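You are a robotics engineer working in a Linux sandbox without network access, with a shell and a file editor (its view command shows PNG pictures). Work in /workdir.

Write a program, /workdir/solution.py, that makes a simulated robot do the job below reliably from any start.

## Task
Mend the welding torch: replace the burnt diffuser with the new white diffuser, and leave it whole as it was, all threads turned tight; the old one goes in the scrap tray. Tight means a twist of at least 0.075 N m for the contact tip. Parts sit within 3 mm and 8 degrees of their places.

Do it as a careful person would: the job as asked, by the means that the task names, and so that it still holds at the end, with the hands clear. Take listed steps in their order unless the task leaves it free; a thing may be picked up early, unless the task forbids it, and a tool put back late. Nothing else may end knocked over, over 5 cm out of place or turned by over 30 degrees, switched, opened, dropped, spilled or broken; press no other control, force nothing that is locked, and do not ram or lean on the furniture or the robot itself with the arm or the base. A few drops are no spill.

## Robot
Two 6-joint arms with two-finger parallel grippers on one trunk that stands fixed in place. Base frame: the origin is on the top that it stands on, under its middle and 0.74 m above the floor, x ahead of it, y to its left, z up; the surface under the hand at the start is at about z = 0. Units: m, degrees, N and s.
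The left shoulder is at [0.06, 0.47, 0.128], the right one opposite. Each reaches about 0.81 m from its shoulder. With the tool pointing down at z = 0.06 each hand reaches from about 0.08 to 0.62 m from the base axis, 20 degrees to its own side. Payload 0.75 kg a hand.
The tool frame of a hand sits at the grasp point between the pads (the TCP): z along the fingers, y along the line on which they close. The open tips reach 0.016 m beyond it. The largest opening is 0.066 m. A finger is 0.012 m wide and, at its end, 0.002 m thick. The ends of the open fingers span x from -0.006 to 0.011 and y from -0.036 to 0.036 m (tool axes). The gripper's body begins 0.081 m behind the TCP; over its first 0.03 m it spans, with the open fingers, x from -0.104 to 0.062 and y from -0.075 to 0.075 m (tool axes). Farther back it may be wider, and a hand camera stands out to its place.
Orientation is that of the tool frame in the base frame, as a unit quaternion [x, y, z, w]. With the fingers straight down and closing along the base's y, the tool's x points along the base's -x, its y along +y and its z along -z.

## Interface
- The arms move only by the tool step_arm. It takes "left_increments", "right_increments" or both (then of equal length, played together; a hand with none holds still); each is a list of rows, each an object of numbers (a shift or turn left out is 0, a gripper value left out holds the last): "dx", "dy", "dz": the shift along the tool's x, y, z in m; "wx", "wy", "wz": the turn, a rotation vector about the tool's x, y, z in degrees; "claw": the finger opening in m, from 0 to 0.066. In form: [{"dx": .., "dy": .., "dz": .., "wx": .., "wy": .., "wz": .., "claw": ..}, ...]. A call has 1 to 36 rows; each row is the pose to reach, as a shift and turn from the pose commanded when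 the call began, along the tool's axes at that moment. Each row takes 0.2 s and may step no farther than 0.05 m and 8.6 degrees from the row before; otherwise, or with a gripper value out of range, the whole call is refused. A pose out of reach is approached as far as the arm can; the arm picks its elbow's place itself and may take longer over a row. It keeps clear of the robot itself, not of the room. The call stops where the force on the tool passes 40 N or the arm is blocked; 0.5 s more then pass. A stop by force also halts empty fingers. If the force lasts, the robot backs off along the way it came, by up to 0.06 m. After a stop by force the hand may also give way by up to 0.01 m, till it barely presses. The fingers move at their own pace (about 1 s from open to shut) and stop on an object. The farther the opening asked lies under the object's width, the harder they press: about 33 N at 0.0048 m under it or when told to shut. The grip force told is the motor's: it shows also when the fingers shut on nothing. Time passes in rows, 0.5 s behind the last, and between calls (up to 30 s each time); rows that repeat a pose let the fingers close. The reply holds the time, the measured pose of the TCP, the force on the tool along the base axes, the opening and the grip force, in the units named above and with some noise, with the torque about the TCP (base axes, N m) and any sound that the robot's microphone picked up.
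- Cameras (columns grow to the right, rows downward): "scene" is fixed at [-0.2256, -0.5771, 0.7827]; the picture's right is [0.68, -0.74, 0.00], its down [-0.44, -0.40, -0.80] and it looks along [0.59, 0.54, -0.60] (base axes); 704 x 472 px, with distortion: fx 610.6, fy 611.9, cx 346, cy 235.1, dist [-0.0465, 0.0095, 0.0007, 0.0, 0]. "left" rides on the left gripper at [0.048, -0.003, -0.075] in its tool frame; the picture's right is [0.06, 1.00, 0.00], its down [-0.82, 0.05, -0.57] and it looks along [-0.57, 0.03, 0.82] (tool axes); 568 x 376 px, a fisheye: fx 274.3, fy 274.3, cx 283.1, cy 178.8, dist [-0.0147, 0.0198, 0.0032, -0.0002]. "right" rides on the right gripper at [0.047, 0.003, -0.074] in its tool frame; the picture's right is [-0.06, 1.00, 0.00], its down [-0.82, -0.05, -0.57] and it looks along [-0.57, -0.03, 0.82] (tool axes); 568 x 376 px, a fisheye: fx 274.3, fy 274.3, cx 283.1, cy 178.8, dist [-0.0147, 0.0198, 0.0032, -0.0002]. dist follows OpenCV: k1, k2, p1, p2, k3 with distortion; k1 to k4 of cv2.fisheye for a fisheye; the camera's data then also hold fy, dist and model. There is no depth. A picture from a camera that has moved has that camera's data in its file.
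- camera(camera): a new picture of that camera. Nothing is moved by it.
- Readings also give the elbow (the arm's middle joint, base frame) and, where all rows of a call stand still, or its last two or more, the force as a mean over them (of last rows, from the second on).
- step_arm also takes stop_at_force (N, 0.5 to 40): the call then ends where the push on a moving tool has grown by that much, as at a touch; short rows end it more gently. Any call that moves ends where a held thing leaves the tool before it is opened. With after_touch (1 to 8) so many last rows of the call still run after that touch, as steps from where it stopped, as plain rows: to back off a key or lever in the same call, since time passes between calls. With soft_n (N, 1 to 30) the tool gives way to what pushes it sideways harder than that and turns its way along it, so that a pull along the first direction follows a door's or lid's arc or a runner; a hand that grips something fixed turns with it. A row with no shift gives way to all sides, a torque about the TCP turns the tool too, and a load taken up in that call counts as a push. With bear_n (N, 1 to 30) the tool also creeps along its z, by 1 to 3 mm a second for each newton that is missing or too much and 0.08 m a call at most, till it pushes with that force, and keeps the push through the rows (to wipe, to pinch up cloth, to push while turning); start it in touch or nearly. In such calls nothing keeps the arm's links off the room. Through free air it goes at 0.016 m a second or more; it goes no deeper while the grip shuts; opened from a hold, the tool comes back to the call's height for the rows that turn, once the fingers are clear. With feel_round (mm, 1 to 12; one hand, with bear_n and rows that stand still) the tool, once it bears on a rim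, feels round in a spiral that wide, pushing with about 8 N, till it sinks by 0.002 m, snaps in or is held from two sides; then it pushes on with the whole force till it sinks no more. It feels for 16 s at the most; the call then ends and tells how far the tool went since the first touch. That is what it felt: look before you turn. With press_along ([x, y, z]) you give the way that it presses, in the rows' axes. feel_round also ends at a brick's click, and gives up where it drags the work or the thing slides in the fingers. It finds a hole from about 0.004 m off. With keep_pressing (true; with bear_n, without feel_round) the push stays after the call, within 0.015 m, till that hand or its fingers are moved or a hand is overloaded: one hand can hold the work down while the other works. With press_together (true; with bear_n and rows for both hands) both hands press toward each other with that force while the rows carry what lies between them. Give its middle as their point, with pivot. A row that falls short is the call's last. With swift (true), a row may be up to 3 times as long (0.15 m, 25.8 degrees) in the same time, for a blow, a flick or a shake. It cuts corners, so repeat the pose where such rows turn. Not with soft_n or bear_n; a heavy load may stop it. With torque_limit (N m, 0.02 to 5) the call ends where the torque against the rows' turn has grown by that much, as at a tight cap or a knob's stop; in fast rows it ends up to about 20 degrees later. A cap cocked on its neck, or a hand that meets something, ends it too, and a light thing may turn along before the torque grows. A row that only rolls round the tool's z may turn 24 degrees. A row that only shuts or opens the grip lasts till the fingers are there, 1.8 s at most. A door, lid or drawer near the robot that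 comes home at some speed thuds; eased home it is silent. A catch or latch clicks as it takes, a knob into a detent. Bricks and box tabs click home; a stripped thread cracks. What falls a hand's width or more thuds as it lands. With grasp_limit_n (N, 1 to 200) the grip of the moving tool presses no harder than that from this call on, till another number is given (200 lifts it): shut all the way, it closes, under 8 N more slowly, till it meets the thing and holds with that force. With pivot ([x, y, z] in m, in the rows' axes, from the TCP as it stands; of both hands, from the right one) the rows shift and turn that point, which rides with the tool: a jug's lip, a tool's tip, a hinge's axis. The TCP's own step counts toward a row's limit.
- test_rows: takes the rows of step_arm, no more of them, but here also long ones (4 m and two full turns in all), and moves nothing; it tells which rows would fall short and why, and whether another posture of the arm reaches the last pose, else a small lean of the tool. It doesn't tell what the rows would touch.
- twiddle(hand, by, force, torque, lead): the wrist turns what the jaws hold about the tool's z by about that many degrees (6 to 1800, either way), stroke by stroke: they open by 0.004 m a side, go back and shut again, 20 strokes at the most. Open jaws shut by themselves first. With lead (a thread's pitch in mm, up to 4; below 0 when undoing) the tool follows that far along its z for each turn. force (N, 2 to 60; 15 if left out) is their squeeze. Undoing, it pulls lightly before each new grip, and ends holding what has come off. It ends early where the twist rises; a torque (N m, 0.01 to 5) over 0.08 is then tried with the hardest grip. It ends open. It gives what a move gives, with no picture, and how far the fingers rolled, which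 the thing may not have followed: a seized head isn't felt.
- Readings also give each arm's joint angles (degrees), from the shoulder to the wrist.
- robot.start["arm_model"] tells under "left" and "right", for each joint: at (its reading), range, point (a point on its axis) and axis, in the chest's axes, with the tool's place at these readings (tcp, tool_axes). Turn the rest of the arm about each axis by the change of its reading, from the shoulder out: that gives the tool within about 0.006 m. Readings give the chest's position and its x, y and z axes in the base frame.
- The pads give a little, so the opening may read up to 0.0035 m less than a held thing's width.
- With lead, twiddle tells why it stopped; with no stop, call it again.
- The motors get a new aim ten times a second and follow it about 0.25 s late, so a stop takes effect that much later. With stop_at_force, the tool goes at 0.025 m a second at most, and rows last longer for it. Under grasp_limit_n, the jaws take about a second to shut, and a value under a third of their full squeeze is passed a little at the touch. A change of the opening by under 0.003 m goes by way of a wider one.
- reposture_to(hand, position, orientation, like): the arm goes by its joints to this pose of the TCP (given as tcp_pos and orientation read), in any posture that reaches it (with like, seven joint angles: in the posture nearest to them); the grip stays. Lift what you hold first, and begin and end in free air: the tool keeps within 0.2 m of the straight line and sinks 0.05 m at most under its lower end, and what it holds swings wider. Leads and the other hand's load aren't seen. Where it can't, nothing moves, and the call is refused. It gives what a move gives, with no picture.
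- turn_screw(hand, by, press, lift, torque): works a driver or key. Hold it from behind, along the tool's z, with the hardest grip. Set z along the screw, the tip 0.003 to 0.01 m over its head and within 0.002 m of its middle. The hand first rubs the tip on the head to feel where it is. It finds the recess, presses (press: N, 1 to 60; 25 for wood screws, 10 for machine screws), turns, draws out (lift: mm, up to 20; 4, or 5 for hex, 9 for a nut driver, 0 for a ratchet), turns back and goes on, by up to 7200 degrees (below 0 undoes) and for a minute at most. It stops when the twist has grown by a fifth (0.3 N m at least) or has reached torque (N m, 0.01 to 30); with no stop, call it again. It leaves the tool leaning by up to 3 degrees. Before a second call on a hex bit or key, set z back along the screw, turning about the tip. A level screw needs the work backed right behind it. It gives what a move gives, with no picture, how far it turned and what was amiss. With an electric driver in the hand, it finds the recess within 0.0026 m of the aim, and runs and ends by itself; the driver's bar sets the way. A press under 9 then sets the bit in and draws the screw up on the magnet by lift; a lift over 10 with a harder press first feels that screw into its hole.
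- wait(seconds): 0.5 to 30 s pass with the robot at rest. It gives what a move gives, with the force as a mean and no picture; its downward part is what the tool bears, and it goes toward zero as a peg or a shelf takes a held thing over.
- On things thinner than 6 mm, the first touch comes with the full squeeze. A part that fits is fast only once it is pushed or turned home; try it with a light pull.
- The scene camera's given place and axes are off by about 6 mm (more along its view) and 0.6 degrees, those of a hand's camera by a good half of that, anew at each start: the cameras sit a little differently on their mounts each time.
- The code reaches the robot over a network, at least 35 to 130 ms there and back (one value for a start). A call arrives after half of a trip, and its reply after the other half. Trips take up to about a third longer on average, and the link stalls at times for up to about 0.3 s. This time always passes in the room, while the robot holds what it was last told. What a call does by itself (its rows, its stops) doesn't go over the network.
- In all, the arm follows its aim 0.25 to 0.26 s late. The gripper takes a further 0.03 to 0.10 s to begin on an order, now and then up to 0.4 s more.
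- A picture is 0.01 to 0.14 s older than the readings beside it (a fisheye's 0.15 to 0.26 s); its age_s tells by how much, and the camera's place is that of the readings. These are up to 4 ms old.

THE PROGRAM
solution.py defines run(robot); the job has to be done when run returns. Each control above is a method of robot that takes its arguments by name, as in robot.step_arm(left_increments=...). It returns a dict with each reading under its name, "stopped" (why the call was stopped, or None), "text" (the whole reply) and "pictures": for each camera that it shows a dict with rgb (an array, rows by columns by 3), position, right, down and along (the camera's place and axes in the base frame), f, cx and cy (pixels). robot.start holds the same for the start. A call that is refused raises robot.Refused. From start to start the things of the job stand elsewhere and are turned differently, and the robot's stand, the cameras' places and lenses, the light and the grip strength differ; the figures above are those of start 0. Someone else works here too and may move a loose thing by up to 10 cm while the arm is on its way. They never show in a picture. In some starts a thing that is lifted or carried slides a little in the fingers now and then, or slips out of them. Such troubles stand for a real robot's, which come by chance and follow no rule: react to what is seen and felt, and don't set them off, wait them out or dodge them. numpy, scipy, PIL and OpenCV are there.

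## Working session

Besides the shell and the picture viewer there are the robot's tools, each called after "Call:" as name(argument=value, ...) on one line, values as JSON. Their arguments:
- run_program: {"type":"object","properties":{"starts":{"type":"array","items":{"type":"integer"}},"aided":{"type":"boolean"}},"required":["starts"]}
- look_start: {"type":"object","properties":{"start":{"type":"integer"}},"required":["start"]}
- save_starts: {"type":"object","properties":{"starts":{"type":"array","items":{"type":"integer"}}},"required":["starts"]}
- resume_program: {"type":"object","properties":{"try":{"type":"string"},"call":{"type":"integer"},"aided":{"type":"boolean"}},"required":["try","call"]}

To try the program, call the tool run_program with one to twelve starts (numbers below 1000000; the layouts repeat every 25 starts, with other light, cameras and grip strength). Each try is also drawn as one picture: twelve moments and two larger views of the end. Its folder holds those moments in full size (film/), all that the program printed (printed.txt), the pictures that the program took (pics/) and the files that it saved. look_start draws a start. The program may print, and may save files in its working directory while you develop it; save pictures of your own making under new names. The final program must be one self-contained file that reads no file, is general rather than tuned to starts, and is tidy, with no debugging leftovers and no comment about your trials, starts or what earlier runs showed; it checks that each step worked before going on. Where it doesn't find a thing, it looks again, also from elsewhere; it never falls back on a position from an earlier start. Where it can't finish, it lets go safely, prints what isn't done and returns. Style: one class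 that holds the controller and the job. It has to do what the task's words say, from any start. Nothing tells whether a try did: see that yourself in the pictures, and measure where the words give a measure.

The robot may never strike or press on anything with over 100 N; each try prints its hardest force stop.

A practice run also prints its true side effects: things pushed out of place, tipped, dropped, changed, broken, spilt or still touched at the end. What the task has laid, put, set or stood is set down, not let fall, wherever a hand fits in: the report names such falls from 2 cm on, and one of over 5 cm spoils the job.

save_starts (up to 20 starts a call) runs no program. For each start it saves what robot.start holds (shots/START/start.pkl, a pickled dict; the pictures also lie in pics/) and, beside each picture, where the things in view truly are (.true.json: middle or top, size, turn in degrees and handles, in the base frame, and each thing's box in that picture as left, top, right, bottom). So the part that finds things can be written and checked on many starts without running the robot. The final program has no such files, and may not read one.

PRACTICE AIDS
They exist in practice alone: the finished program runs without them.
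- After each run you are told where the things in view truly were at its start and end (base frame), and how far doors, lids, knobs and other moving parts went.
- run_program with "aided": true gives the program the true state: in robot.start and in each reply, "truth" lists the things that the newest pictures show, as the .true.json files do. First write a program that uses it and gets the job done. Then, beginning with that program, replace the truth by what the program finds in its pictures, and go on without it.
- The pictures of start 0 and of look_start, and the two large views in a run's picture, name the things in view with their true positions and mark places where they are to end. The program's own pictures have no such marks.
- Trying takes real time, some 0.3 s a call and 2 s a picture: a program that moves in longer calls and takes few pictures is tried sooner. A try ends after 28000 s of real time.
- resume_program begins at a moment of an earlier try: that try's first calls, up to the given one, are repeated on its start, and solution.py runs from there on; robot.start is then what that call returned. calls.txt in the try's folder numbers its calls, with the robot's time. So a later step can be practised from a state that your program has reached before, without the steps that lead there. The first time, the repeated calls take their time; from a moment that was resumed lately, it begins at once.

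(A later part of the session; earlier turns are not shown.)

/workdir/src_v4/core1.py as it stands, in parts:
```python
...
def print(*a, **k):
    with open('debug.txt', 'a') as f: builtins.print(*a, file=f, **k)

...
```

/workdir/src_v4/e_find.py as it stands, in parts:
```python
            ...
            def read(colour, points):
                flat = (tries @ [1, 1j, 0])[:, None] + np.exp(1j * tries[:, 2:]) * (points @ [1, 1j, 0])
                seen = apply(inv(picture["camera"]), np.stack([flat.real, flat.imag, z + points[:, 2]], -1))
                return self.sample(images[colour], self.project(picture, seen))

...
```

```bash
cd /workdir; for s in 26 28 0; do d=runs/030_start$s; echo == $d; grep "SWEEP" $d/debug.txt | grep -v "SWEEP out\|SWEEP in [0-9]" | sed 's/^\[[^]]*\] SWEEP//' | cut -c1-700;  grep "SWEEP out\|SWEEP in [0-9]" $d/debug.txt | sed 's/^\[[^]]*\] SWEEP//' | tr '\n' ';'; echo; done
```

```text
== runs/030_start26
 factory 140/163/185@-90
 none factory undo -0:-0.13[140/163/185@-90] -1:-0.17 -2:-0.14 -3:-0.20 -5:-0.16 -5:-0.15 -6:-0.16 -7:-0.21 -10:-0.12 -13:-0.12 -16:-0.10 -19:-0.08 -23:-0.04 -26:-0.07 -29:-0.01 -32:-0.05 -35:-0.05 -38:-0.04 -41:-0.08 -44:-0.04 -47:-0.02 -50:-0.03 -59:-0.02 -69:-0.02 -80:-0.07 -89:-0.02 -100:-0.03 -109:-0.04[141/163/186@19]
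 none factory far -115:-0.01[141/163/186@25] -119:0.01 -124:-0.05 -129:-0.03 -135:-0.05 -139:0.00 -144:-0.05 -149:-0.05 -154:-0.02 -159:-0.05 -164:-0.01 -169:-0.05 -175:-0.05 -180:-0.02 -184:-0.02 -190:-0.00
 none factory again -57:0.05[140/163/185@-33] -54:-0.02 -51:0.01 -48:0.05 -45:0.04 -42:0.02 -39:-0.02 -36:0.02 -33:-0.00 -30:0.01 -27:0.02 -25:0.07 -22:0.04 -18:0.10 -16:0.13 -13:0.12 -10:0.11 -7:0.13 -4:0.15 -1:0.16 2:0.30[140/163/185@-90]
 none factory undo 2 2:0.20 1:-0.04 1:-0.11 -0:-0.12 -1:-0.15 -2:-0.15 -3:-0.17 -4:-0.16 -7:-0.15 -11:-0.13 -13:-0.14 -17:-0.09 -19:-0.07 -22:-0.08 -26:-0.06 -28:-0.01 -32:-0.05 -35:-0.03 -38:-0.04 -41:-0.05 -44:-0.02 -47:-0.01
 none in far 1235:0.03[141/163/186@57] 1240:0.02 1245:0.02 1250:0.05 1255:0.01 1260:0.06 1265:0.02 1270:0.01 1275:0.03 1280:0.05 1285:0.02 1290:0.02 1295:0.04 1300:-0.01 1305:0.01 1310:0.02 1315:-0.01 1320:0.03
 none in last 1330:0.05[141/163/186@-38] 1340:0.06 1350:-0.01 1360:0.01 1370:0.00 1380:0.02 1390:-0.01[140/163/185@-99] 1400:0.01 1403:0.08 1406:0.03 1409:0.04 1412:0.05 1415:0.05 1418:0.05 1421:0.07 1424:0.05 1427:0.11 1430:0.11 1433:0.10 1436:0.17 1438:0.15 1442:0.15 1444:0.30[140/163/185@-151]
 none undo 1444:0.04 1444:-0.05 1443:-0.09 1442:-0.13 1441:-0.15 1440:-0.17 1439:-0.13 1438:-0.14 1435:-0.17 1432:-0.15 1429:-0.12 1426:-0.13 1423:-0.09 1420:-0.07 1417:-0.11 1414:-0.03 1411:0.01 1408:-0.01 1405:0.01 1402:-0.04 1399:-0.05 1395:-0.03 1393:-0.02 1390:-0.03 1387:-0.05 1384:-0.01 1381:-0.01 1378:-0.04 1375:-0.06 1372:-0.01 1368:-0.05 1366:-0.04
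 none again 1368:0.04[140/163/185@-77] 1371:0.00 1374:0.05 1377:0.04 1380:0.06 1383:0.01 1386:0.04 1389:0.03 1392:0.03 1395:-0.00 1398:0.03 1401:0.01 1404:0.04 1407:0.02 1410:0.02 1413:0.04 1416:0.06 1419:0.08 1422:0.08 1425:0.09 1428:0.11 1431:0.14 1434:0.15 1436:0.17 1440:0.16 1442:0.21 1445:0.40[140/163/185@-151]
 out 240 141/164/186@-150; out 240 142/165/187@89; out 240 143/165/188@-30; out 240 144/166/189@-151; out 240 145/167/190@90; out 240 145/168/191@-31; out 240 145/168/191@-150; in 0 145/168/190@-150; in 120 145/167/190@91; in 360 144/167/189@-150; in 600 143/166/188@-30; in 840 142/165/187@91; in 1080 141/164/186@-148; in 1320 141/163/186@-28;
== runs/030_start28
 factory 140/163/185@-90
 none factory undo -0:-0.18[140/163/185@-90] -1:-0.03 -3:-0.01 -3:-0.06 -5:-0.01 -5:-0.04 -6:-0.02 -8:-0.05 -11:-0.06 -14:-0.03 -16:-0.05 -20:-0.02 -22:-0.02 -25:-0.03 -28:-0.06 -32:-0.00 -35:-0.04 -37:0.03 -40:-0.04 -44:-0.00 -46:-0.05 -49:-0.03 -59:-0.08 -69:-0.01 -79:-0.02 -89:0.00 -100:-0.02 -109:-0.04[141/163/186@19]
 none factory far -115:-0.02[141/163/186@25] -120:-0.08 -124:-0.03 -129:-0.04 -135:-0.03 -140:-0.03 -144:-0.04 -150:-0.03 -155:-0.07 -160:-0.00 -164:-0.04 -170:-0.01 -175:-0.03 -179:-0.03 -185:-0.03 -190:-0.05
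 none factory again -57:0.05[140/163/185@-33] -55:0.01 -51:0.04 -48:0.01 -45:0.05 -42:0.04 -39:0.04 -36:0.06 -33:0.03 -31:0.07 -28:0.04 -24:0.03 -22:0.06 -18:0.04 -15:0.02 -12:0.02 -9:0.03 -7:0.04 -3:0.04 -1:0.07 2:-0.02 6:0.02 9:-0.02 11:0.03 14:0.04 18:0.03 20:0.05 23:0.01 27:-0.00 30:0.02 32:0.01 35:0.02 39:0.02 41:0.00 44:0.03 48:0.04 48:0.05 48:0.01 48:0.04 48:-0.02 48:0.02 48:0.01 48:-0.01 48:0.01 48:-0.03 49:0.01 49:-0.01 49:-0.01 49:-0.02 49:-0.04
 none factory undo 2 48:-0.03 47:-0.07 46:-0.04 45:-0.02 44:0.01 43:-0.08 42:-0.05 41:-0.04 38:-0.05 35:-0.03 32:-0.06 29:-0.05 26:-0.03 23:-0.04 20:-0.02 17:-0.06 14:-0.05 11:-0.06 8:-0.08 5:-0.02 2:-0.05 -1:-0.04
 none in far 1234:0.03[141/163/186@57] 1239:0.04 1244:0.06 1249:0.04 1254:0.02 1259:0.03 1264:0.04 1269:0.04 1275:0.01 1279:0.06 1284:0.04 1289:0.02 1294:0.03 1299:0.02 1304:0.02 1309:0.01 1315:0.05 1319:0.06
 none in last 1330:0.04[141/163/186@-38] 1340:0.03 1350:0.03 1360:0.03 1370:0.01 1380:0.00 1390:0.02[140/163/185@-98] 1400:0.06 1403:0.05 1406:0.01 1409:0.02 1412:0.03 1415:0.04 1418:0.05 1421:0.09 1424:0.13 1427:0.11 1430:0.14 1433:0.17 1435:0.15 1438:0.20 1442:0.15 1444:0.29[140/163/185@-151]
 none undo 1444:0.07 1444:-0.10 1443:-0.11 1442:-0.16 1441:-0.12 1440:-0.17 1439:-0.17 1438:-0.18 1435:-0.15 1432:-0.21 1429:-0.14 1426:-0.13 1423:-0.11 1420:-0.04 1417:-0.07 1413:0.00 1411:0.00 1407:0.02 1405:-0.02 1401:-0.01 1399:-0.03 1396:-0.05 1392:-0.03 1390:-0.04 1387:-0.07 1384:-0.05 1381:-0.05 1378:-0.06 1375:-0.06 1371:-0.05 1369:-0.03 1365:-0.01
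 none again 1368:0.03[140/163/186@-76] 1371:0.06 1374:0.03 1377:0.01 1380:0.03 1383:0.05 1386:0.04 1389:0.06 1392:0.05 1395:0.03 1398:0.08 1401:0.02 1404:0.05 1407:0.02 1410:0.04 1413:0.04 1416:0.08 1419:0.08 1422:0.08 1425:0.07 1428:0.11 1430:0.13 1434:0.15 1436:0.17 1440:0.14 1442:0.17 1445:0.32[140/163/185@-151]
 out 240 141/164/186@-151; out 240 142/165/187@89; out 240 143/165/188@-31; out 240 144/166/189@-151; out 240 145/167/190@89; out 240 145/168/191@-31; out 240 146/169/191@-150; in 0 145/168/190@-150; in 120 145/167/190@91; in 360 144/166/189@-150; in 600 143/166/188@-29; in 840 142/165/187@92; in 1080 141/164/187@-148; in 1320 141/163/186@-28;
== runs/030_start0
 factory 140/163/185@-90
 old factory undo -0:-0.19[140/163/185@-90] -1:-0.16 -2:-0.18 -3:-0.18 -4:-0.18 -5:-0.15 -6:-0.18 -8:-0.17 -10:-0.09 -14:-0.10 -16:-0.12 -19:-0.12 -23:-0.06 -26:-0.04 -29:-0.06 -32:-0.04 -35:-0.03 -38:-0.06 -41:-0.01 -44:-0.02 -47:-0.03 -50:-0.01 -60:-0.02 -70:0.01 -80:-0.01 -90:-0.02 -100:-0.03 -110:0.00[141/163/186@20]
 old factory far -115:-0.06[141/163/186@25] -120:-0.03 -125:-0.02 -130:-0.03 -135:-0.00 -140:-0.01 -145:-0.04 -150:-0.01 -155:0.00 -160:-0.01 -165:-0.01 -170:-0.06 -175:-0.01 -180:-0.02 -185:-0.05 -190:-0.01
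 old factory again -58:0.04[140/163/185@-32] -55:0.02 -51:0.04 -48:0.04 -45:0.08 -42:0.05 -39:0.03 -36:0.06 -33:0.06 -30:0.03 -27:0.06 -25:0.05 -22:0.13 -19:0.11 -16:0.10 -13:0.15 -10:0.15 -7:0.17 -4:0.17 -1:0.13 1:0.32[140/163/185@-90]
 old factory undo 2 1:0.11 1:-0.04 0:-0.09 -0:-0.15 -1:-0.19 -2:-0.21 -3:-0.17 -4:-0.18 -7:-0.13 -10:-0.10 -13:-0.12 -16:-0.14 -20:-0.08 -22:-0.06 -26:-0.05 -29:-0.02 -32:-0.07 -35:-0.05 -38:-0.04 -40:-0.06 -44:-0.02 -47:-0.04
 old in far 1234:0.05[141/163/186@58] 1239:0.06 1245:0.00 1249:0.07 1254:0.02 1259:-0.02 1264:0.04 1269:0.07 1274:-0.01 1279:0.06 1285:0.05 1289:0.07 1294:0.01 1299:0.07 1304:0.02 1309:0.05 1314:0.02 1319:0.07
 old in last 1330:0.02[141/163/186@-38] 1340:0.05 1350:0.06 1360:-0.00 1370:0.02 1379:0.05 1389:0.05[140/163/185@-98] 1399:0.02 1403:-0.00 1406:0.01 1409:0.06 1412:-0.00 1415:0.02 1418:0.03 1421:0.09 1423:0.11 1426:0.08 1429:0.09 1433:0.12 1435:0.16 1438:0.18 1441:0.15 1444:0.22 1446:0.45[140/163/185@-152]
 old undo 1446:0.16 1446:0.01 1445:-0.02 1445:-0.04 1444:-0.11 1443:-0.15 1442:-0.17 1441:-0.14 1438:-0.12 1435:-0.16 1432:-0.14 1428:-0.10 1426:-0.06 1422:-0.08 1420:-0.06 1416:-0.04 1413:-0.00 1410:-0.02 1407:-0.02 1404:-0.03 1401:-0.02 1398:-0.02 1395:-0.03 1392:-0.04 1389:-0.03 1386:-0.05 1383:0.00 1380:-0.04 1377:-0.04 1374:-0.02 1371:0.01 1368:-0.02
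 old again 1370:0.01[140/163/185@-79] 1374:0.00 1377:0.03 1380:0.02 1383:0.06 1386:0.00 1389:0.05 1392:0.09 1395:0.00 1398:0.01 1401:0.08 1404:0.01 1407:0.04 1410:0.04 1413:0.02 1416:0.07 1418:0.01 1422:0.06 1425:0.07 1427:0.07 1430:0.11 1433:0.12 1436:0.15 1439:0.16 1442:0.16 1444:0.31[140/163/185@-152]
 out 240 141/164/186@-151; out 240 142/165/187@90; out 240 143/165/188@-31; out 240 144/166/189@-150; out 240 145/167/190@89; out 240 145/168/190@-30; out 240 145/168/191@-151; in 0 145/168/190@-150; in 120 145/167/190@90; in 360 144/166/189@-149; in 600 143/166/188@-29; in 840 142/165/187@92; in 1080 141/164/187@-148; in 1320 141/163/186@-28;
```

```bash
cd /workdir && for s in 33 36 8 22 23 2 17 21 24; do d=runs/030_start$s; echo == $d; grep "SWEEP" $d/debug.txt | grep -v "SWEEP out\|SWEEP in [0-9]\|far\|SWEEP factory" | sed 's/^\[[^]]*\] SWEEP//' | python3 -c "
import sys,re
for l in sys.stdin:
    w=l.split(); head=[x for x in w if ':' not in x]; out=[]
    for x in w:
        if ':' in x:
            m=re.match(r'(-?\d+):(-?[\d.]+)(.*)',x)
            if abs(float(m[2]))>0.085 or m[3]: out.append(m[1]+':'+m[2].replace('0.','.')+m[3])
    print(' '.join(head),'|',' '.join(out),'| last',w[-1].split(':')[0])
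"; done
```

```text
== runs/030_start33
none factory undo | -0:-.15[140/163/185@-90] -1:-.19 -2:-.17 -3:-.16 -4:-.20 -5:-.15 -6:-.17 -7:-.16 -10:-.11 -13:-.12 -16:-.11 -22:-.09 -44:-.09 -110:-.04[141/163/186@20] | last -110
none factory again | -57:.05[140/163/185@-32] -19:.10 -16:.09 -10:.10 -7:.15 -4:.19 -1:.19 2:.33[140/163/185@-90] | last 2
none factory undo 2 | 2:.16 1:-.09 1:-.16 0:-.18 -1:-.18 -2:-.17 -3:-.20 -4:-.18 -7:-.14 -10:-.14 -13:-.12 -16:-.15 -19:-.13 | last -46
none in last | 1329:.02[141/163/186@-36] 1389:.04[140/163/185@-96] 1426:.11 1429:.11 1432:.13 1435:.14 1438:.17 1441:.13 1444:.12 1446:.35[140/163/185@-151] | last 1446
none undo | 1446:.22 1445:-.10 1444:-.12 1443:-.18 1442:-.13 1441:-.16 1438:-.14 1435:-.13 1432:-.13 1429:-.09 1426:-.09 1423:-.10 | last 1368
none again | 1371:.09[140/163/186@-78] 1430:.11 1433:.11 1436:.17 1439:.16 1442:.16 1445:.26[140/163/185@-151] | last 1445
== runs/030_start36
none factory undo | -0:-.19[140/163/185@-90] -1:-.15 -2:-.18 -3:-.18 -4:-.16 -5:-.19 -6:-.14 -7:-.14 -13:-.10 -109:-.02[141/163/186@20] | last -109
none factory again | -57:.00[140/163/185@-33] -18:.11 -12:.12 -10:.12 -7:.12 -4:.12 -1:.17 2:.33[140/163/185@-90] | last 2
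none factory undo 2 | 2:.13 1:-.10 0:-.21 -1:-.19 -2:-.18 -3:-.16 -4:-.18 -7:-.15 -10:-.10 -13:-.13 -16:-.09 -22:-.09 | last -46
none in last | 1330:.02[141/163/186@-37] 1390:.07[140/163/185@-97] 1424:.12 1426:.09 1432:.11 1435:.17 1438:.19 1441:.20 1444:.18 1446:.37[140/163/185@-152] | last 1446
none undo | 1446:.23 1444:-.09 1443:-.11 1442:-.15 1441:-.17 1438:-.16 1435:-.17 1432:-.13 1429:-.14 1426:-.10 | last 1369
none again | 1371:.03[140/163/186@-79] 1419:.11 1424:.09 1427:.12 1430:.15 1433:.12 1437:.18 1439:.14 1442:.15 1445:.27[140/163/185@-152] | last 1445
== runs/030_start8
old factory undo | -0:-.06[140/163/185@-90] -1:-.16 -2:-.17 -3:-.17 -4:-.15 -5:-.17 -6:-.20 -7:-.12 -10:-.13 -19:-.13 -109:-.05[141/163/186@20] | last -109
old factory again | -57:-.02[140/163/185@-33] -18:.09 -16:.09 -12:.12 -10:.16 -7:.17 -4:.15 -1:.18 1:.34[140/163/185@-90] | last 1
old factory undo 2 | 1:.25 1:-.13 -0:-.20 -1:-.18 -2:-.15 -3:-.17 -4:-.15 -7:-.15 -10:-.15 -13:-.12 -16:-.13 | last -46
old in last | 1329:.03[141/163/186@-36] 1389:.07[140/163/185@-96] 1429:.10 1432:.15 1435:.11 1438:.14 1441:.15 1444:.16 1446:.37[140/163/185@-151] | last 1446
old undo | 1446:.19 1445:-.14 1444:-.16 1443:-.15 1442:-.12 1441:-.17 1438:-.13 1435:-.11 1432:-.16 1428:-.12 1426:-.10 | last 1368
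old again | 1371:.00[140/163/186@-77] 1421:.09 1424:.10 1427:.14 1433:.14 1436:.15 1439:.15 1442:.17 1445:.17 1447:.33[140/163/185@-151] | last 1447
== runs/030_start22
old factory undo | -0:-.16[140/163/185@-90] -109:-.06[141/163/186@19] | last -109
old factory again | -57:.04[140/163/185@-33] 8:.29[140/163/185@-97] | last 8
old factory undo 2 |  | last -40
old in last | 1330:.00[141/163/186@-37] 1390:.03[140/163/185@-97] 1513:.04[140/162/185@139] 1531:.25 1534:.26 1537:.29[140/162/185@117] | last 1537
old undo | 1535:-.11 1535:-.16 1534:-.19 1533:-.21 1532:-.27 1531:-.28 1528:-.14 1525:-.12 | last 1458
old again | 1461:.04[140/163/185@-170] 1508:.15 1511:.36[140/163/185@143] | last 1511
== runs/030_start23
old factory undo | -0:-.17[140/163/185@-90] -17:-.09 -109:-.05[141/163/186@20] | last -109
old factory again | -57:.03[140/163/185@-33] 5:.36[140/163/185@-94] | last 5
old factory undo 2 | 5:.14 5:-.09 4:-.14 | last -44
old in last | 1329:.03[141/163/186@-36] 1389:.03[140/163/185@-97] 1432:.10 1435:.18 1438:.14 1449:.25 1452:.41[140/163/185@-156] | last 1452
old undo | 1452:.24 1449:-.18 1438:-.15 1435:-.13 1432:-.13 1417:-.09 | last 1374
old again | 1376:.00[140/163/185@-84] 1430:.09 1433:.11 1436:.12 1450:.26[140/163/185@-156] | last 1450
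== runs/030_start2
new factory undo | -0:-.12[140/163/185@-90] -1:-.15 -2:-.19 -3:-.19 -4:-.14 -5:-.11 -6:-.14 -7:-.19 -10:-.13 -13:-.14 -16:-.09 -19:-.09 -109:-.06[141/163/186@19] | last -109
new factory again | -57:.04[140/163/185@-33] -22:.09 -19:.09 -13:.17 -10:.14 -7:.14 -4:.16 -1:.18 2:.34[140/163/185@-90] | last 2
new factory undo 2 | 2:.14 1:-.11 -0:-.14 -1:-.17 -2:-.14 -3:-.19 -5:-.16 -7:-.20 -10:-.14 -13:-.11 -16:-.11 -19:-.12 | last -46
new in last | 1329:.02[141/163/186@-36] 1389:.02[140/163/185@-96] 1453:.22 1455:.43[140/163/185@-159] | last 1455
new undo | 1455:.17 1454:-.11 1453:-.11 | last 1377
new again | 1379:.05[140/163/185@-86] 1454:.31[140/163/185@-159] | last 1454
== runs/030_start17
new factory undo | -0:-.16[140/163/185@-90] -1:-.16 -2:-.15 -3:-.16 -4:-.16 -5:-.18 -6:-.21 -7:-.15 -10:-.13 -13:-.09 -16:-.10 -110:-.03[141/163/186@20] | last -110
new factory again | -57:.06[140/163/185@-32] -21:.09 -18:.11 -16:.09 -13:.11 -10:.12 -7:.16 -4:.15 -1:.18 2:.32[140/163/185@-90] | last 2
new factory undo 2 | 1:-.13 -0:-.18 -1:-.14 -2:-.17 -3:-.17 -4:-.15 -7:-.19 -10:-.16 -13:-.11 -16:-.11 -19:-.12 | last -47
new in last | 1329:.03[141/163/186@-36] 1389:.06[140/163/185@-96] 1432:.09 1506:.36[140/163/185@148] | last 1506
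new undo | 1506:.13 1505:-.10 1505:-.14 | last 1428
new again | 1430:.05[140/163/185@-138] 1532:.23 1535:.27[140/162/185@120] | last 1535
== runs/030_start21
new factory undo | -0:-.14[140/163/185@-90] -110:-.02[141/163/186@20] | last -110
new factory again | -57:.01[140/163/185@-33] 2:.24 4:.35[140/163/185@-91] | last 4
new factory undo 2 | 4:.26 2:-.11 | last -44
new in last | 1330:.08[141/163/186@-37] 1390:.01[140/163/185@-97] 1427:.10 1514:.06[140/162/185@138] 1526:.13 1528:.18 1531:.25 1534:.33[140/162/185@120] | last 1534
new undo | 1534:-.10 1533:-.15 1532:-.22 1532:-.22 1531:-.24 1530:-.20 1528:-.14 1525:-.14 1522:-.11 1495:-.18 1483:-.09 | last 1456
new again | 1458:.03[140/163/185@-166] 1496:.18 1499:.33[140/163/185@157] | last 1499
== runs/030_start24
new factory undo | -0:-.14[140/163/185@-90] -110:-.01[141/163/186@20] | last -110
new factory again | -58:.01[140/163/185@-32] 8:.12 10:.34[140/163/185@-98] | last 10
new factory undo 2 | 10:.20 9:-.13 | last -38
new in last | 1329:.06[141/163/186@-36] 1389:.00[140/163/185@-96] 1438:.16 1441:.18 1444:.16 1446:.32[140/163/185@-151] | last 1446
new undo | 1446:.13 1444:-.09 1444:-.16 1443:-.15 1442:-.17 1441:-.14 1438:-.17 | last 1368
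new again | 1370:.04[140/163/185@-78] 1439:.14 1442:.13 1444:.25 1447:.38[140/163/185@-151] | last 1447
```

```bash
cd /workdir
python3 - <<'E'
import pickle,glob,json,numpy as np
for s in (0,2,8,17,26,33,36,21,22,23,24,28):
    d='runs/030_start%d'%s
    log=pickle.load(open(d+'/log.pkl','rb'))
    for nm in ('burnt diffuser','white diffuser'):
        seq=[]
        for e in log:
            for t in e['truth'] or []:
                if t['name']==nm:
                    c=((np.array(t['centre'])-e['origin'])*1e3).round().astype(int).tolist()
                    if abs(c[0])<4 and abs(c[1])<4 and c[2]<140:
                        x=(c,t['yaw'],t['tilt'],t['foot_top_z'],t['size'])
                        if not seq or seq[-1][1:]!=x: seq.append((e['call'],)+x)
        if seq: print(s,nm,seq)
E
```

```text
0 burnt diffuser [(84, [0, 0, 137], -90.0, 0, [0.125, 0.149], [0.02, 0.02, 0.024])]
2 burnt diffuser [(91, [0, 0, 137], -90.0, 0, [0.125, 0.149], [0.02, 0.02, 0.024])]
2 white diffuser [(385, [0, 1, 137], -56.0, 0, [0.125, 0.149], [0.02, 0.02, 0.024])]
8 burnt diffuser [(90, [0, 0, 137], -90.0, 0, [0.125, 0.149], [0.02, 0.02, 0.024])]
17 burnt diffuser [(85, [0, 0, 137], -90.0, 0, [0.125, 0.149], [0.02, 0.02, 0.024])]
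17 white diffuser [(388, [0, 1, 137], -7.0, 0, [0.125, 0.149], [0.02, 0.02, 0.024])]
26 burnt diffuser [(55, [0, 0, 137], -90.0, 0, [0.125, 0.149], [0.02, 0.02, 0.024])]
33 burnt diffuser [(109, [0, 0, 137], -90.0, 0, [0.125, 0.149], [0.02, 0.02, 0.024])]
36 burnt diffuser [(79, [0, 0, 137], -90.0, 0, [0.125, 0.149], [0.02, 0.02, 0.024])]
21 burnt diffuser [(109, [0, 0, 137], -90.0, 0, [0.125, 0.149], [0.02, 0.02, 0.024])]
21 white diffuser [(436, [1, 1, 137], 132.0, 0, [0.125, 0.149], [0.02, 0.02, 0.024]), (456, [0, 1, 137], 132.0, 0, [0.125, 0.149], [0.02, 0.02, 0.024])]
22 burnt diffuser [(94, [1, -1, 137], -89.0, 0, [0.125, 0.149], [0.02, 0.02, 0.024])]
23 burnt diffuser [(110, [0, 0, 137], -90.0, 0, [0.125, 0.149], [0.02, 0.02, 0.024])]
24 burnt diffuser [(86, [1, -1, 137], -90.0, 0, [0.125, 0.149], [0.02, 0.02, 0.024])]
24 white diffuser [(383, [0, 0, 137], -157.0, 0, [0.125, 0.149], [0.02, 0.02, 0.024])]
28 burnt diffuser [(76, [1, -1, 137], -90.0, 0, [0.125, 0.149], [0.02, 0.02, 0.024])]
```

```bash
cd /workdir && python3 - <<'E'
import pickle,glob,json,numpy as np
for d in sorted(glob.glob('runs/028_*'))+sorted(glob.glob('runs/026_*'))+sorted(glob.glob('runs/025_*')):
    try: log=pickle.load(open(d+'/log.pkl','rb'))
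    except Exception as e: print(d,e); continue
    out=[]
    for nm in ('burnt diffuser','white diffuser'):
        seq=[]
        for e in log:
            for t in e['truth'] or []:
                if t['name']==nm and e['origin'] is not None:
                    c=((np.array(t['centre'])-e['origin'])*1e3).round().astype(int).tolist()
                    if abs(c[0])<4 and abs(c[1])<4 and c[2]<140:
                        x=(c[:2],t['yaw'])
                        if not seq or seq[-1]!=x: seq.append(x)
        out.append(seq)
    dbg=open(d+'/debug.txt').read().split('\n')
    cr=[l.split()[-2:] for l in dbg if 'creep ' in l]
    print(d,out,cr[-1:], 'snap' if any('snap' in l for l in dbg) else '-')
E
grep -h "TEXT" runs/026_*/debug.txt runs/025_*/debug.txt runs/030_*/debug.txt | sed 's/^\[[^]]*\]//; s/[-0-9.]\+/N/g' | cut -c1-200 | sort | uniq -c | sort -rn | head -20
```

```text
runs/028_start17 [[([0, 0], -90.0)], [([0, 0], -21.0)]] [['126.4', '0.296']] -
runs/028_start2 [[([0, 0], -90.0)], [([0, 0], -54.0)]] [['126.6', '0.305']] -
runs/028_start21 [[([0, 0], -90.0)], [([0, 0], 108.0)]] [['133.5', '0.327']] -
runs/028_start24 [[([0, 0], -90.0)], [([0, 0], -150.0)]] [['132.0', '0.346']] -
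runs/028_start26 [[([0, 0], -90.0)], [([0, 0], -96.0)]] [['123.7', '0.279']] -
runs/028_start28 [[([0, 0], -90.0)], [([1, 1], 83.0)]] [['211.4', '0.248']] -
runs/028_start33 [[([0, 0], -90.0)], [([0, 0], 164.0)]] [['125.2', '0.369']] -
runs/028_start36 [[([1, -1], -90.0)], [([0, 0], -172.0)]] [['147.0', '0.358']] -
runs/026_start0 [[([0, 0], -90.0)], [([0, 0], -25.0)]] [['128.2', '0.337']] snap
runs/026_start1 [[([1, -1], -90.0)], [([0, 0], -123.0)]] [['124.4', '0.335']] -
runs/026_start15 [[([0, 0], -90.0)], [([0, 0], 58.0)]] [['137.9', '0.256']] snap
runs/026_start17 [[([0, 0], -90.0)], [([0, 1], -2.0), ([1, 0], -3.0)]] [['163.5', '0.348']] snap
runs/026_start2 [[([0, -1], -91.0)], [([0, 1], -57.0), ([1, 0], -57.0)]] [['145.6', '0.354']] snap
runs/026_start21 [[([0, 0], -90.0)], [([1, 1], 130.0)]] [['211.1', '0.299']] snap
runs/026_start22 [[([0, 0], -90.0)], [([0, 1], 123.0), ([0, 0], 123.0)]] [['127.6', '0.359']] snap
runs/026_start23 [[([0, 0], -90.0)], [([0, 0], 159.0)]] [['132.7', '0.34']] snap
runs/026_start24 [[([0, 0], -90.0)], [([0, 1], -172.0)]] [['156.4', '0.297']] snap
runs/026_start5 [[([0, 0], -90.0)], [([1, 0], -84.0)]] [] -
runs/025_start0 [[([1, -1], -90.0)], []] [] -
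runs/025_start1 [[([0, 0], -90.0)], [([0, 0], -116.0)]] [['136.7', '0.32']] -
runs/025_start14 [[([0, 0], -90.0)], [([0, 1], 83.0)]] [['170.8', '0.322']] snap
runs/025_start15 [[([0, 0], -90.0)], [([0, 1], 56.0)]] [] -
runs/025_start17 [[([0, 0], -90.0)], [([0, 0], -30.0)]] [['144.1', '0.35']] -
runs/025_start18 [[([0, 0], -90.0)], [([0, 0], -79.0)]] [['124.5', '0.308']] snap
runs/025_start19 [[([0, 0], -90.0)], [([1, 1], -96.0), ([1, 0], -96.0)]] [['211.2', '0.255']] snap
runs/025_start20 [[([0, 0], -90.0)], [([0, 0], -16.0)]] [['126.1', '0.329']] snap
runs/025_start5 [[([1, 1], -90.0)], [([1, 0], -84.0)]] [] -
runs/025_start6 [[([0, 0], -90.0)], [([0, 0], 174.0)]] [['167.2', '0.297']] snap
runs/025_start7 [[([0, 0], -90.0)], [([1, -1], 88.0), ([1, -1], 87.0)]] [['212.4', '0.249']] snap
runs/025_start9 [[([0, 0], -90.0)], [([0, 0], -128.0), ([0, 1], -128.0)]] [['150.2', '0.339']] snap
     34    TEXT step_arm None ['heard: pop']
     19    TEXT step_arm stopped in row N (left hand): the torque grew by the amount asked; the commanded pose is now the measured one ['stopped in row N (left hand): the torque grew by the amount asked; the 
     15    TEXT step_arm None ['heard: snap']
      8    TEXT step_arm None ['left hand out of reach, approached as far as the arm can: row N (row N: joint N at its end (N is at the shoulder); short by N m and N degrees)']
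      7    TEXT step_arm None ['heard: thud']
      2    TEXT step_arm stopped in row N (right hand): the torque grew by the amount asked; the commanded pose is now the measured one ['stopped in row N (right hand): the torque grew by the amount asked; th
      2    TEXT step_arm stopped in row N (left hand): the held thing left the tool; the commanded pose is now the measured one ['stopped in row N (left hand): the held thing left the tool; the commanded pose
      1    TEXT step_arm None ['heard: thud, thud']
```

```bash
cd /workdir
grep -h " grip " runs/028_*/debug.txt runs/030_*/debug.txt | sed 's/^\[[^]]*\] grip //' | python3 -c "
import sys,collections,numpy as np
d=collections.defaultdict(list)
for l in sys.stdin:
    *n,v=l.split(); d[' '.join(n)].append(float(v))
for k,v in d.items(): print(k,len(v),np.percentile(v,[0,10,50,90,100]))"; cat src/d_plan.py
```

```text
new diffuser 27 [0.0172 0.0172 0.0178 0.0184 0.0185]
nozzle 20 [0.0257  0.02579 0.02625 0.0264  0.0264 ]
tip 272 [0.014  0.014  0.0141 0.0142 0.0143]
old diffuser 16 [0.0173  0.0173  0.01745 0.01825 0.0184 ]
    # ---- Planning ----

    def distances(self, points, ignore=(), only=SHAPES):
        """How far each point is, at least, from the nearest known thing."""
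        nearest = np.full(len(points), np.inf)
        for name, place in self.places.items():
            if name in only and name not in ignore:
                local = apply(inv(place), points)
                for part in SHAPES[name]:
                    if part.planes is not None:
                        nearest = np.minimum(nearest, (part.planes[:, :3] @ local.T + part.planes[:, 3:]).max(0))
        return nearest

    def body(self, arm, q, opening):
        """Points of the hand and the forearm, each with its radius and the room that it should have."""
        pose, _, joints = self.forward(arm, q + arm.error[:6])
        hand, room = hand_points(opening)
        elbow, wrist, flange = joints[2], joints[4], apply(pose, (0, 0, -0.14))
        links = np.vstack([np.linspace(elbow, wrist, 12), np.linspace(wrist, flange, 4)])
        points = apply(frame(arm.error[12:]) @ arm.base, np.vstack([apply(pose, hand), links]))
        return points, np.r_[0 * room, [0.04] * len(links)], np.r_[room, [0.02] * len(links)]

    def clearance(self, arm, q, opening, ignore=(), passing=False, load=None):
        """The smallest ratio of room had to room wanted. A passing hand wants more, also for what it holds."""
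        points, radii, room = self.body(arm, q, opening)
        name, grasp = load or (passing and arm.part, arm.grasp)
        if name:
            held = apply(self.pose(arm, q) @ grasp, SHAPES[name][0].points[::2])
            points, radii = np.vstack([points, held]), np.r_[radii, np.zeros(len(held))]
            room = np.r_[room, np.full(len(held), 0.002)]
        ratio = ((np.minimum(self.distances(points, ignore), points[:, 2]) - radii) / (room + 0.012 * passing)).min()
        if passing:
            other = self.other(arm)
            there, thick, _ = self.body(other, self.joints(other), self.opening(other))
            ratio = min(ratio, (cdist(points[::3], there[::3]) - radii[::3, None] - thick[::3]).min() / 0.04)
        return ratio

    @staticmethod
    def grasp_for(name, lean):
        """A part's pose in the tool's frame when it is gripped with the fingers leaning to its axis."""
        return frame(PARTS[name].pad) @ inv(tool((0, 0, PARTS[name].hold), 0, lean))

    @staticmethod
    def on_torch(place):
        return norm(place[:2, 3]) < 0.008 and place[2, 3] > 0.09

    def can_slide(self, name, place):
        """Tells whether a loose part could be slid to a place without meeting anything or falling off an edge."""
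        part = PARTS[name]
        middle = apply(place, UP * part.length / 2)
        below = middle - UP * (0.003 + (part.width if lies(place) else part.length) / 2)
        foot = below + [(x, y, 0) for x, y in product((-0.003, 0.003), repeat=2)]
        borne = below[2] < 0.002 or (self.distances(foot, only=("base", "tray")) < 0).all()
        return borne and self.distances(middle[None], [name])[0] > part.width / 2 - 0.002

    def access(self, arm, name, place, grasp, taking, roll=None, budget=np.inf):
        """The cheapest way for an arm to take a part from a place or to put it there, or None.

        Gives the place turned to suit, the tool's pose there, its opening, the shift that takes it away
        and its joint angles after that shift. Where room is short, a loose part is taken off centre or askew,
        so that the closing fingers draw it in, or is drawn away along the fingers rather than straight up."""
        part, standing, on_torch = PARTS[name], not lies(place), self.on_torch(place)
        loose, ignore = taking and not on_torch, [name] + [n for n in PARTS if on_torch and self.seated(n)]
        turns = [spin(angle) for angle in (range(0, 360, 60 if name == TIP else 10) if standing else (90, 270))]
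        if name in (OLD, NEW) and not standing:
            turns += [frame((0, 0, part.length)) @ spin(180, 1) @ turn for turn in turns]
        off_table = frame(UP * (0 if standing else 0.0195 - part.pad[2] - part.width / 2))
        height = part.length - part.hold + 0.024 if standing else 0.035
        height = max(height, on_torch * (part.entry - place[2, 3]))
        asides = (0, -0.004, 0.004, -0.009, 0.009, -0.016, 0.016) if loose else (0,)
        skews = (0, -18, 18, -35, 35) if loose and not standing else (0,)

        def cramp(room):
            return 3 * max(0, 1.2 - room) + 15 * max(0, 0.4 - room) if room > 0.2 else np.inf

        best = None
        for skew, aside in product(skews, asides):
            opening, options = part.width + SPARE + 2 * abs(aside) + 0.0004 * abs(skew), []
            hand, wanted = hand_points(opening)
            clumsy = 40 * abs(aside) + abs(skew) / 25
            skewed = frame(UP * part.hold) @ spin(skew, 0) @ frame(-UP * part.hold)
            for turned in (place @ turn @ skewed for turn in turns if clumsy < budget and opening < 0.066):
                pose = off_table @ turned @ inv(grasp) @ frame((0, aside, 0))
                reachable = pose[2, 2] < -0.4 and norm(apply(pose, WRIST) - self.shoulder(arm)) < REACH
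                if reachable and (not clumsy or self.can_slide(name, inv(off_table) @ pose @ grasp)):
                    points = apply(pose, hand)
                    least = cramp((np.minimum(self.distances(points, ignore), points[:, 2]) / wanted).min())
                    q = self.solve(arm, pose) if clumsy + least < budget else None
                    if q is not None:
                        strain = clumsy + 0.3 * abs(q[3]) + max(0, 0.6 - q[2]) + max(0, 0.6 - q[4])
                        strain += 0.05 * q[5] ** 2 if roll is None else (q[5] - np.radians(roll)) ** 2
                        options.append((strain, least, turned, pose, q, UP * height))
                        options += [(strain + 0.6, least, turned, pose, q, -0.06 * pose[:3, 2])] * loose
            for cost, least, turned, pose, q, away in sorted(options, key=lambda option: sum(option[:2])):
                if cost + least >= budget:
                    break
                path = [frame(away * share) @ pose for share in np.linspace(0, 1, 5)]
                path = [self.solve(arm, self.within_reach(arm, p, part.pad) if name == TIP else p, q) for p in path]
                if all(q is not None for q in path):
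                    rooms = [self.clearance(arm, q, opening, ignore) for q in path]
                    rooms += [self.clearance(arm, q, part.width, ignore, load=(name, grasp)) for q in path[1:] if loose]
                    cost += cramp(min(rooms))
                    if cost < budget:
                        budget, best = cost, SimpleNamespace(
                            cost=cost, place=turned, pose=pose, opening=opening, away=away, hover=path[-1])
        return best

    def plan(self, arms, name, source=None, goal=None):
        """The arm and the grasp that best take a part from one place to another, or None."""
        best = SimpleNamespace(cost=np.inf)
        for lean, arm in product(LEANS, arms):
            cost, grasp = abs(lean) / 60, self.grasp_for(name, lean)
            for place in (place for place in (goal, source) if place is not None):
                budget = best.cost - cost if cost < best.cost else 0
                access = budget and self.access(arm, name, place, grasp, place is source, budget=budget)
                cost += access.cost if access else np.inf
            if cost < best.cost:
                best = SimpleNamespace(cost=cost, arm=arm, grasp=grasp, lean=lean)
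        return best if best.cost < np.inf else None

    def free_spots(self, name, near, lying):
        """Places on the table with room all round for a part to stand, then to lie, the nearest to a point first."""
        grid = product(np.arange(0.13, 0.46, 0.03), np.arange(-0.36, 0.37, 0.03), [0.01])
        spots = apply(self.arms[0].base, list(grid))
        room = np.minimum(self.distances(spots, [name]), norm(spots[:, :2], axis=1) - 0.05)
        room = np.min([room] + [norm((spots - self.shoulder(arm))[:, :2], axis=1) - 0.16 for arm in self.arms], axis=0)
        apart = np.minimum(self.distances(spots, [name], only=[n for n in PARTS if not self.seated(n)]), 0.16)
        order = np.argsort(norm((spots - near)[:, :2], axis=1) - 2 * np.minimum(room, 0.08) - 2 * apart)
        spots = [frame(spots[i] * [1, 1, 0]) for i in order if room[i] > 0.045][:60]
        laid = [spot @ spin(heading) @ LYING[name] for spot in spots[:40:4] for heading in range(0, 360, 45)]
        return spots * (name != TIP or not lying) + laid * bool(lying)
```

```bash
cd /workdir && python3 - <<'E'
import glob,re,numpy as np
seqs=[]
for f in glob.glob('runs/028_*/debug.txt')+glob.glob('runs/030_*/debug.txt'):
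    cur=[]
    for l in open(f):
        if ' settle ' in l:
            v=re.findall(r'\[([-\d. e]+)\]',l.split('settle')[1]); cur.append(np.array(v[1].split(),float))
        elif cur: seqs.append(cur); cur=[]
import collections
print(collections.Counter(len(s) for s in seqs))
for k in (1,2,3,4):
    e=np.array([np.linalg.norm(s[k][:2]) for s in seqs if len(s)>k]); print(k,len(e),np.percentile(e,[10,25,50,75,90]).round(2))
e=np.array([(np.linalg.norm(a[:2]),np.linalg.norm(b[:2])) for s in seqs for a,b in zip(s,s[1:]) if abs(a[2])<2])
for lo,hi in ((.3,.5),(.5,.8),(.8,1.2),(1.2,3)):
    m=(e[:,0]>lo)&(e[:,0]<=hi); print(lo,hi,m.sum(),np.percentile(e[m,1],[10,25,50,75,90]).round(2))
E
grep -n "feed\|settle\|grip\|wind" runs/028_start28/debug.txt | tail -52 | cut -c1-150; cat src/e_find.py | head -150
```

```text
Counter({2: 290, 1: 89, 3: 77, 4: 39, 6: 15, 7: 15, 5: 11})
1 447 [0.3  0.49 0.76 1.15 1.52]
2 157 [0.29 0.43 0.79 1.24 1.76]
3 80 [0.26 0.48 0.73 1.01 1.38]
4 41 [0.31 0.52 0.79 1.13 1.38]
0.3 0.5 12 [0.3  0.36 0.63 1.01 1.35]
0.5 0.8 32 [0.25 0.37 0.52 0.93 1.32]
0.8 1.2 107 [0.23 0.35 0.67 0.95 1.3 ]
1.2 3 330 [0.31 0.48 0.74 1.03 1.41]
418:[246 362s]    settle [0.23 0.24 0.1 ] [0.14 0.98 0.37]
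419:[247 363s]    feed [-10.   14.1  14.4] [ 0.6 -0.3] [4.67, -6.99, 4.0]
420:[248 364s]    feed [-10.   12.3   2.2] [-0.3 -0.1] [8.19, -12.48, 3.5]
421:[249 366s]    feed [-2.2  2.8 -0.7] [-0. -1.] [8.59, -11.93, 3.29]
422:[250 367s]    feed [-4.   4.9 13.4] [0.2 0.4] [2.69, -4.09, 0.9]
423:[251 368s]    feed [-4.   4.1  9.3] [0.5 0.2] [4.55, -6.24, 2.91]
424:[252 369s]    feed [-4.   2.5  6.8] [ 0.5 -0. ] [5.01, -7.86, 9.57]
425:[253 370s]    feed [-4.   0.   6.8] [0.4 0.1] [4.93, -7.48, 11.0]
427:[254 371s]    feed [ 5.   6.7 -1.7] [-1.1 -1.7] [-3.82, 5.99, -4.26]
438:[256 372s]    settle [ 0.09  0.71 -0.08] [ 3.04 -3.55 -4.08]
439:[257 374s]    settle [ 0.48  0.27 -0.07] [ 0.39  0.59 -0.22]
440:[258 375s]    settle [ 0.13  0.02 -0.09] [-0.13 -0.61 -0.26]
441:[259 377s]    settle [-0.19 -0.24  0.23] [-0.21  0.07 -0.13]
442:[260 378s]    feed [-3.   3.4 10.9] [0.9 0.2] [4.46, -6.75, 2.74]
443:[261 379s]    feed [-3.   4.6  6.2] [ 0.1 -0.3] [5.72, -7.82, 6.9]
444:[262 380s]    feed [-3.   0.   6.2] [ 0.1 -0.2] [6.06, -8.36, 7.83]
445:[263 381s]    feed [-3.  -0.   6.2] [ 0.  -0.3] [3.3, -4.61, 5.62]
446:[264 382s]    feed [-3.   0.   6.2] [-0.  -0.2] [5.13, -7.35, 12.29]
447:[265 387s] wind 120 False -6.4 0.061
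448:[266 388s]    feed [4.  0.1 7.6] [-0.1  2. ] [0.04, -0.32, -12.66]
449:[267 389s]    feed [4.  0.4 7.2] [0.  1.4] [-1.59, 1.13, -21.5]
450:[271 394s]    settle [-0.2   0.15  0.55] [0.72 1.13 0.22]
451:[272 395s]    settle [-0.4 -0.  -0.1] [0.96 0.3  0.  ]
452:[273 396s]    settle [-0.74  0.46 -0.21] [-0.43 -0.75  0.09]
453:[274 397s] grip tip 0.0141
454:[276 406s] wind 240 False -126.1 0.033
455:[280 412s]    settle [-0.7   0.01  1.29] [ 3.01  0.88 -0.04]
456:[281 413s]    settle [-0.18  0.1  -0.89] [-0.08  0.7  -0.32]
457:[282 414s] grip tip 0.0141
458:[284 423s] wind 240 False -124.7 0.056
459:[288 428s]    settle [-0.33 -0.32 -0.23] [ 1.58  0.42 -0.86]
460:[289 429s]    settle [-0.38  0.25 -0.06] [-0.5   0.13 -1.03]
461:[290 430s] grip tip 0.0141
462:[292 441s] wind 240 False -125.2 0.003
463:[296 446s]    settle [-0.66  0.05  0.64] [ 2.38  0.71 -1.11]
464:[297 447s]    settle [-0.13 -0.06 -0.2 ] [ 0.04  0.65 -1.05]
465:[298 448s] grip tip 0.0141
466:[300 458s] wind 240 False -124.6 0.006
467:[304 463s]    settle [-0.22 -0.26  0.36] [ 1.31  0.6  -1.21]
468:[305 464s]    settle [-0.1  -0.05 -0.47] [ 0.45  0.97 -1.  ]
469:[306 466s]    settle [-0.86  0.03 -0.1 ] [ 0.25 -1.75 -1.15]
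470:[307 467s]    settle [-0.22  0.13  0.12] [-0.07  0.72 -0.9 ]
471:[308 468s] grip tip 0.0141
472:[310 477s] wind 240 False -124.5 0.032
473:[314 482s]    settle [0.07 0.32 0.89] [ 1.17  1.08 -2.29]
474:[315 484s]    settle [ 0.05  0.42 -0.15] [ 0.65  1.17 -1.3 ]
475:[316 485s]    settle [-0.44  0.66 -0.18] [-0.35 -0.34  1.87]
476:[317 486s] grip tip 0.0141
478:[321 498s] wind 240 True -94.7 0.079
481:[326 504s] regrip 0.0141
501:    if self.wind(arm, 240 if count else 120):
503:  File "solution.py", line 1648, in wind

    # ---- Finding ----

    def look(self, arm):
        """Takes a picture and corrects from it the arm's error estimate and the held part's place in the hand."""
        self.now = self.robot.wait(seconds=0.5)
        self.check_hold(arm)
        picture = self.develop(arm, self.robot.camera(camera=arm.name)["pictures"][arm.name])
        moved, arm.seen_at = min(np.abs(self.joints(arm) - arm.seen_at).max(), 1), self.joints(arm)
        wander = np.repeat([0.0007 + 0.0026 * moved, 0, 0.0002 + 0.0008 * moved], [6, 6, 3])
        arm.covariance = arm.covariance + np.diag(wander ** 2)
        if arm.part:
            picture["camera"] = self.camera(arm)
            self.follow_grasp(arm, picture)
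        picture["sure"] = arm.tied and self.refine(arm, picture)
        picture["camera"] = self.camera(arm)
        return picture

    def views(self, arm, targets, distance):
        """Looks at each place on the table in turn, from the near side and from the far side."""
        for target, heading in product(targets, (0, 180)):
            reach = target - self.shoulder(arm)
            azimuth = np.degrees(np.arctan2(reach[1], reach[0]))
            back = frame(-apply(arm.mount, distance * unit(np.array([0, -0.4, 1]))))
            for tilt in (0, 10, 20, 30, 40):
                q = self.solve(arm, tool(target, azimuth, tilt) @ spin(azimuth - heading) @ back)
                if q is not None and q[2] > 0.5 and self.clearance(arm, q, 0.066) > 3:
                    self.go(arm, q, None if arm.part else 0.066)
                    yield self.look(arm)
                    break

    def likeness(self, picture, name, colour):
        """For each pixel, from -1 to 1, whether it has the colour rather than that of what is known there."""
        seen, shows = tones(picture["smooth"]), ~picture["hidden"]
        green = seen[shows][:, 1] - seen[shows][:, ::2].max(1)
        table = np.median(seen[shows][green >= np.percentile(green, 80)], axis=0)
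        numbers, drawn = self.draw(picture, self.in_view(picture["camera"], **{name: None}))
        known = tones([d.colour or colour for d in drawn])[numbers]
        step, change = tones(colour) - known, seen - table + tones(TABLE) - known
        size = np.maximum(norm(step, axis=2), 1e-3)
        along = (change * step).sum(2) / size ** 2
        astray = norm(change - along[..., None] * step, axis=2) / size
        likeness = np.clip(2 * along - 1, -1, 1) * np.exp(-(astray / 1.2) ** 2) * (shows & (size > 0.1))
        likeness[[0, -1]] = likeness[:, [0, -1]] = 0
        return np.float32(likeness)

    def probes(self, pieces, posture):
        """Points just inside some pieces, and points round their foot."""
        corners = apply(posture, np.vstack([p.points for p in pieces]))
        low, high = corners.min(0), corners.max(0)
        points = self.random.uniform(low, high, (1000, 3))
        local = np.c_[apply(inv(posture), points), np.ones(1000)]
        depths = np.min([(local @ p.planes.T).max(1) for p in pieces], axis=0)
        half, ring = (high - low)[:2] / 2, lathe([(1, 0)]).points[:, :2]
        ring = ring / np.abs(ring).max(1, keepdims=True) * (half + np.clip(0.3 * half.min(), 0.004, 0.02))
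        around = np.c_[ring + (low + high)[:2] / 2, np.full(len(ring), low[2])]
        return points[np.abs(depths + 0.0017) < 0.0013][:40], around

    def search(self, picture, name, near, radius, posture=STILL):
        """The likeliest places of a thing within a radius of a point, by its colours alone, with scores."""
        solids = [p for p in shape(name, posture) if p.colour and p.planes is not None]
        cues = {colour: self.probes([p for p in solids if p.colour == colour], posture) for colour in
                dict.fromkeys(p.colour for p in solids)} or {PAPER: LEAFLET_RIM}
        if name == NOZZLE and not lies(posture):
            cues = {HOLE: NOZZLE_MOUTH}
        images = {colour: self.likeness(picture, name, colour) for colour in cues}
        size = min(0.2, norm(np.ptp(np.vstack([inside for inside, _ in cues.values()]), axis=0)[:2]))

        def heights(tries):
            levels = product((0.003, 0.004, 0.008, 0.014) if name in PARTS else (), (-0.006, 0.006))
            return np.max([0 * tries[:, 0]] + [z * (self.distances(np.c_[tries[:, :2] + aside, np.full(
                len(tries), z - 0.0005)], only=("base", "tray")) < 0) for z, aside in levels], axis=0)

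        def scores(tries):
            def read(colour, points):
                flat = (tries @ [1, 1j, 0])[:, None] + np.exp(1j * tries[:, 2:]) * (points @ [1, 1j, 0])
                seen = apply(inv(picture["camera"]), np.stack([flat.real, flat.imag, z + points[:, 2]], -1))
                return self.sample(images[colour], self.project(picture, seen))

            z = heights(tries)[:, None]
            if name == "leaflet":
                paper, table = (read(PAPER, points) for points in LEAFLET_RIM)
                return 2.6 * np.clip(np.minimum(paper, -table), 0, 0.5).sum(1) / (15 + (paper * table != 0).sum(1))
            return np.mean([0.6 * read(colour, inside).mean(1) - 0.4 * read(colour, around).mean(1)
                            for colour, (inside, around) in cues.items()], axis=0)

        span = [radius, radius, 0.7 if name == "leaflet" else np.pi]
        tries = np.r_[near[:2], 0] + self.random.uniform(-1, 1, (32000, 3)) * span
        on_table = np.abs(apply(inv(self.arms[0].base), tries * [1, 1, 0])[:, :2] - [0.31, 0]) < [0.28, 0.64]
        tries = tries[on_table.all(1)]
        marks, found = scores(tries), []
        for _ in range(5):
            best = tries[np.argmax(marks)]
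            marks[norm((tries - best) * [1, 1, size / 2 * (name not in PARTS)], axis=1) < max(0.4 * size, 0.015)] = -1
            for scale in (0.12, 0.05, 0.02):
                close = np.vstack([best, best + self.random.normal(size=(500, 3)) * scale * [size, size, span[2]]])
                best = close[np.argmax(scores(close))]
            place = frame((*best[:2], heights(best[None])[0])) @ spin(np.degrees(best[2])) @ posture
            found.append((scores(best[None])[0], place))
        self.note("search", name, [(round(float(s), 2), (p[:2, 3] * 1e3).round().tolist()) for s, p in found])
        return sorted(found, key=lambda pair: -pair[0])

    def make_out(self, picture, name, near, radius):
        """The place near a point at which a picture best shows a thing, and how well, from 0 to 1."""
        if name == "leaflet":
            return self.search(picture, name, near, radius)[0][::-1]
        expected = [self.places[name]] if name in self.places else []
        if name == "tray":
            place = self.search(picture, name, near, radius)[0][1]
            return max((self.locate(picture, name, guess, guess, (0, 0, 0.1, 0.008, 0.008, 0))
                        for guess in expected + [place, place @ spin(90)]), key=lambda fit: fit[1])
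        part, fits = PARTS[name], []
        middle = frame(UP * part.length / 2)
        guesses = [place for posture in [STILL] * (name != TIP) + [LYING[name]]
                   for score, place in self.search(picture, name, near, radius, posture)[:4] if score > 0.2]
        if name in (NOZZLE, TIP):
            guesses += [place @ middle @ spin(180, 1) @ inv(middle) for place in guesses if lies(place)]
        for place in guesses + [place for place in expected if not self.on_torch(place)]:
            shift = max(0.0025, 0.06 * part.length * lies(place))
            doubt = (0.005, 0.005, 0.25 * lies(place), shift, shift, 0.0015)
            place, share = self.locate(picture, name, place, frame((place @ middle)[:3, 3]), doubt)
            if self.distances((place @ middle)[None, :3, 3], [name])[0] > part.width / 2 - 0.005:
                fits.append((place, share + 0.1 * (name == NOZZLE and lies(place))))  # one side mirrors its shadow
        if norm(near[:2]) < 0.025 and name in self.handled:
            tipping, turning = 0.03 if name == NOZZLE else 0.004, 0.3 * (name == TIP)
            fits.append(self.locate_along(picture, name, SEATS[name], STEM_TOP - part.seat, tipping, turning))
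        for at in expected:  # less has to show of a part that is where it should be
            fits = [(place, share + 0.12 * (norm((place - at) @ middle[:, 3]) < 0.012)) for place, share in fits]
        return max(fits, key=lambda fit: fit[1], default=(None, 0))

    def spot(self, picture, name, near, radius):
        """Notes a thing's place if the picture shows it, and forgets it if not. Tells whether it shows."""
        place, score = self.make_out(picture, name, near, radius)
        self.places.pop(name, None)
        if score > SEEN:
            self.note_place(name, place)
            self.note("spotted", name, round(score, 2), (place[:3, 3] * 1e3).round(1), place[:3, 2].round(2))
        return score > SEEN

    def note_place(self, name, place):
        self.places[name], self.last_seen[name] = place, place[:3, 3] * [1, 1, 0]

    def seated(self, name):
        """Tells whether a part is on the torch, home or not."""
        return name in self.places and self.on_torch(self.places[name])

    def home(self, name):
        return self.seated(name) and self.places[name][2, 3] < PARTS[name].seat + 0.003

    @staticmethod
```

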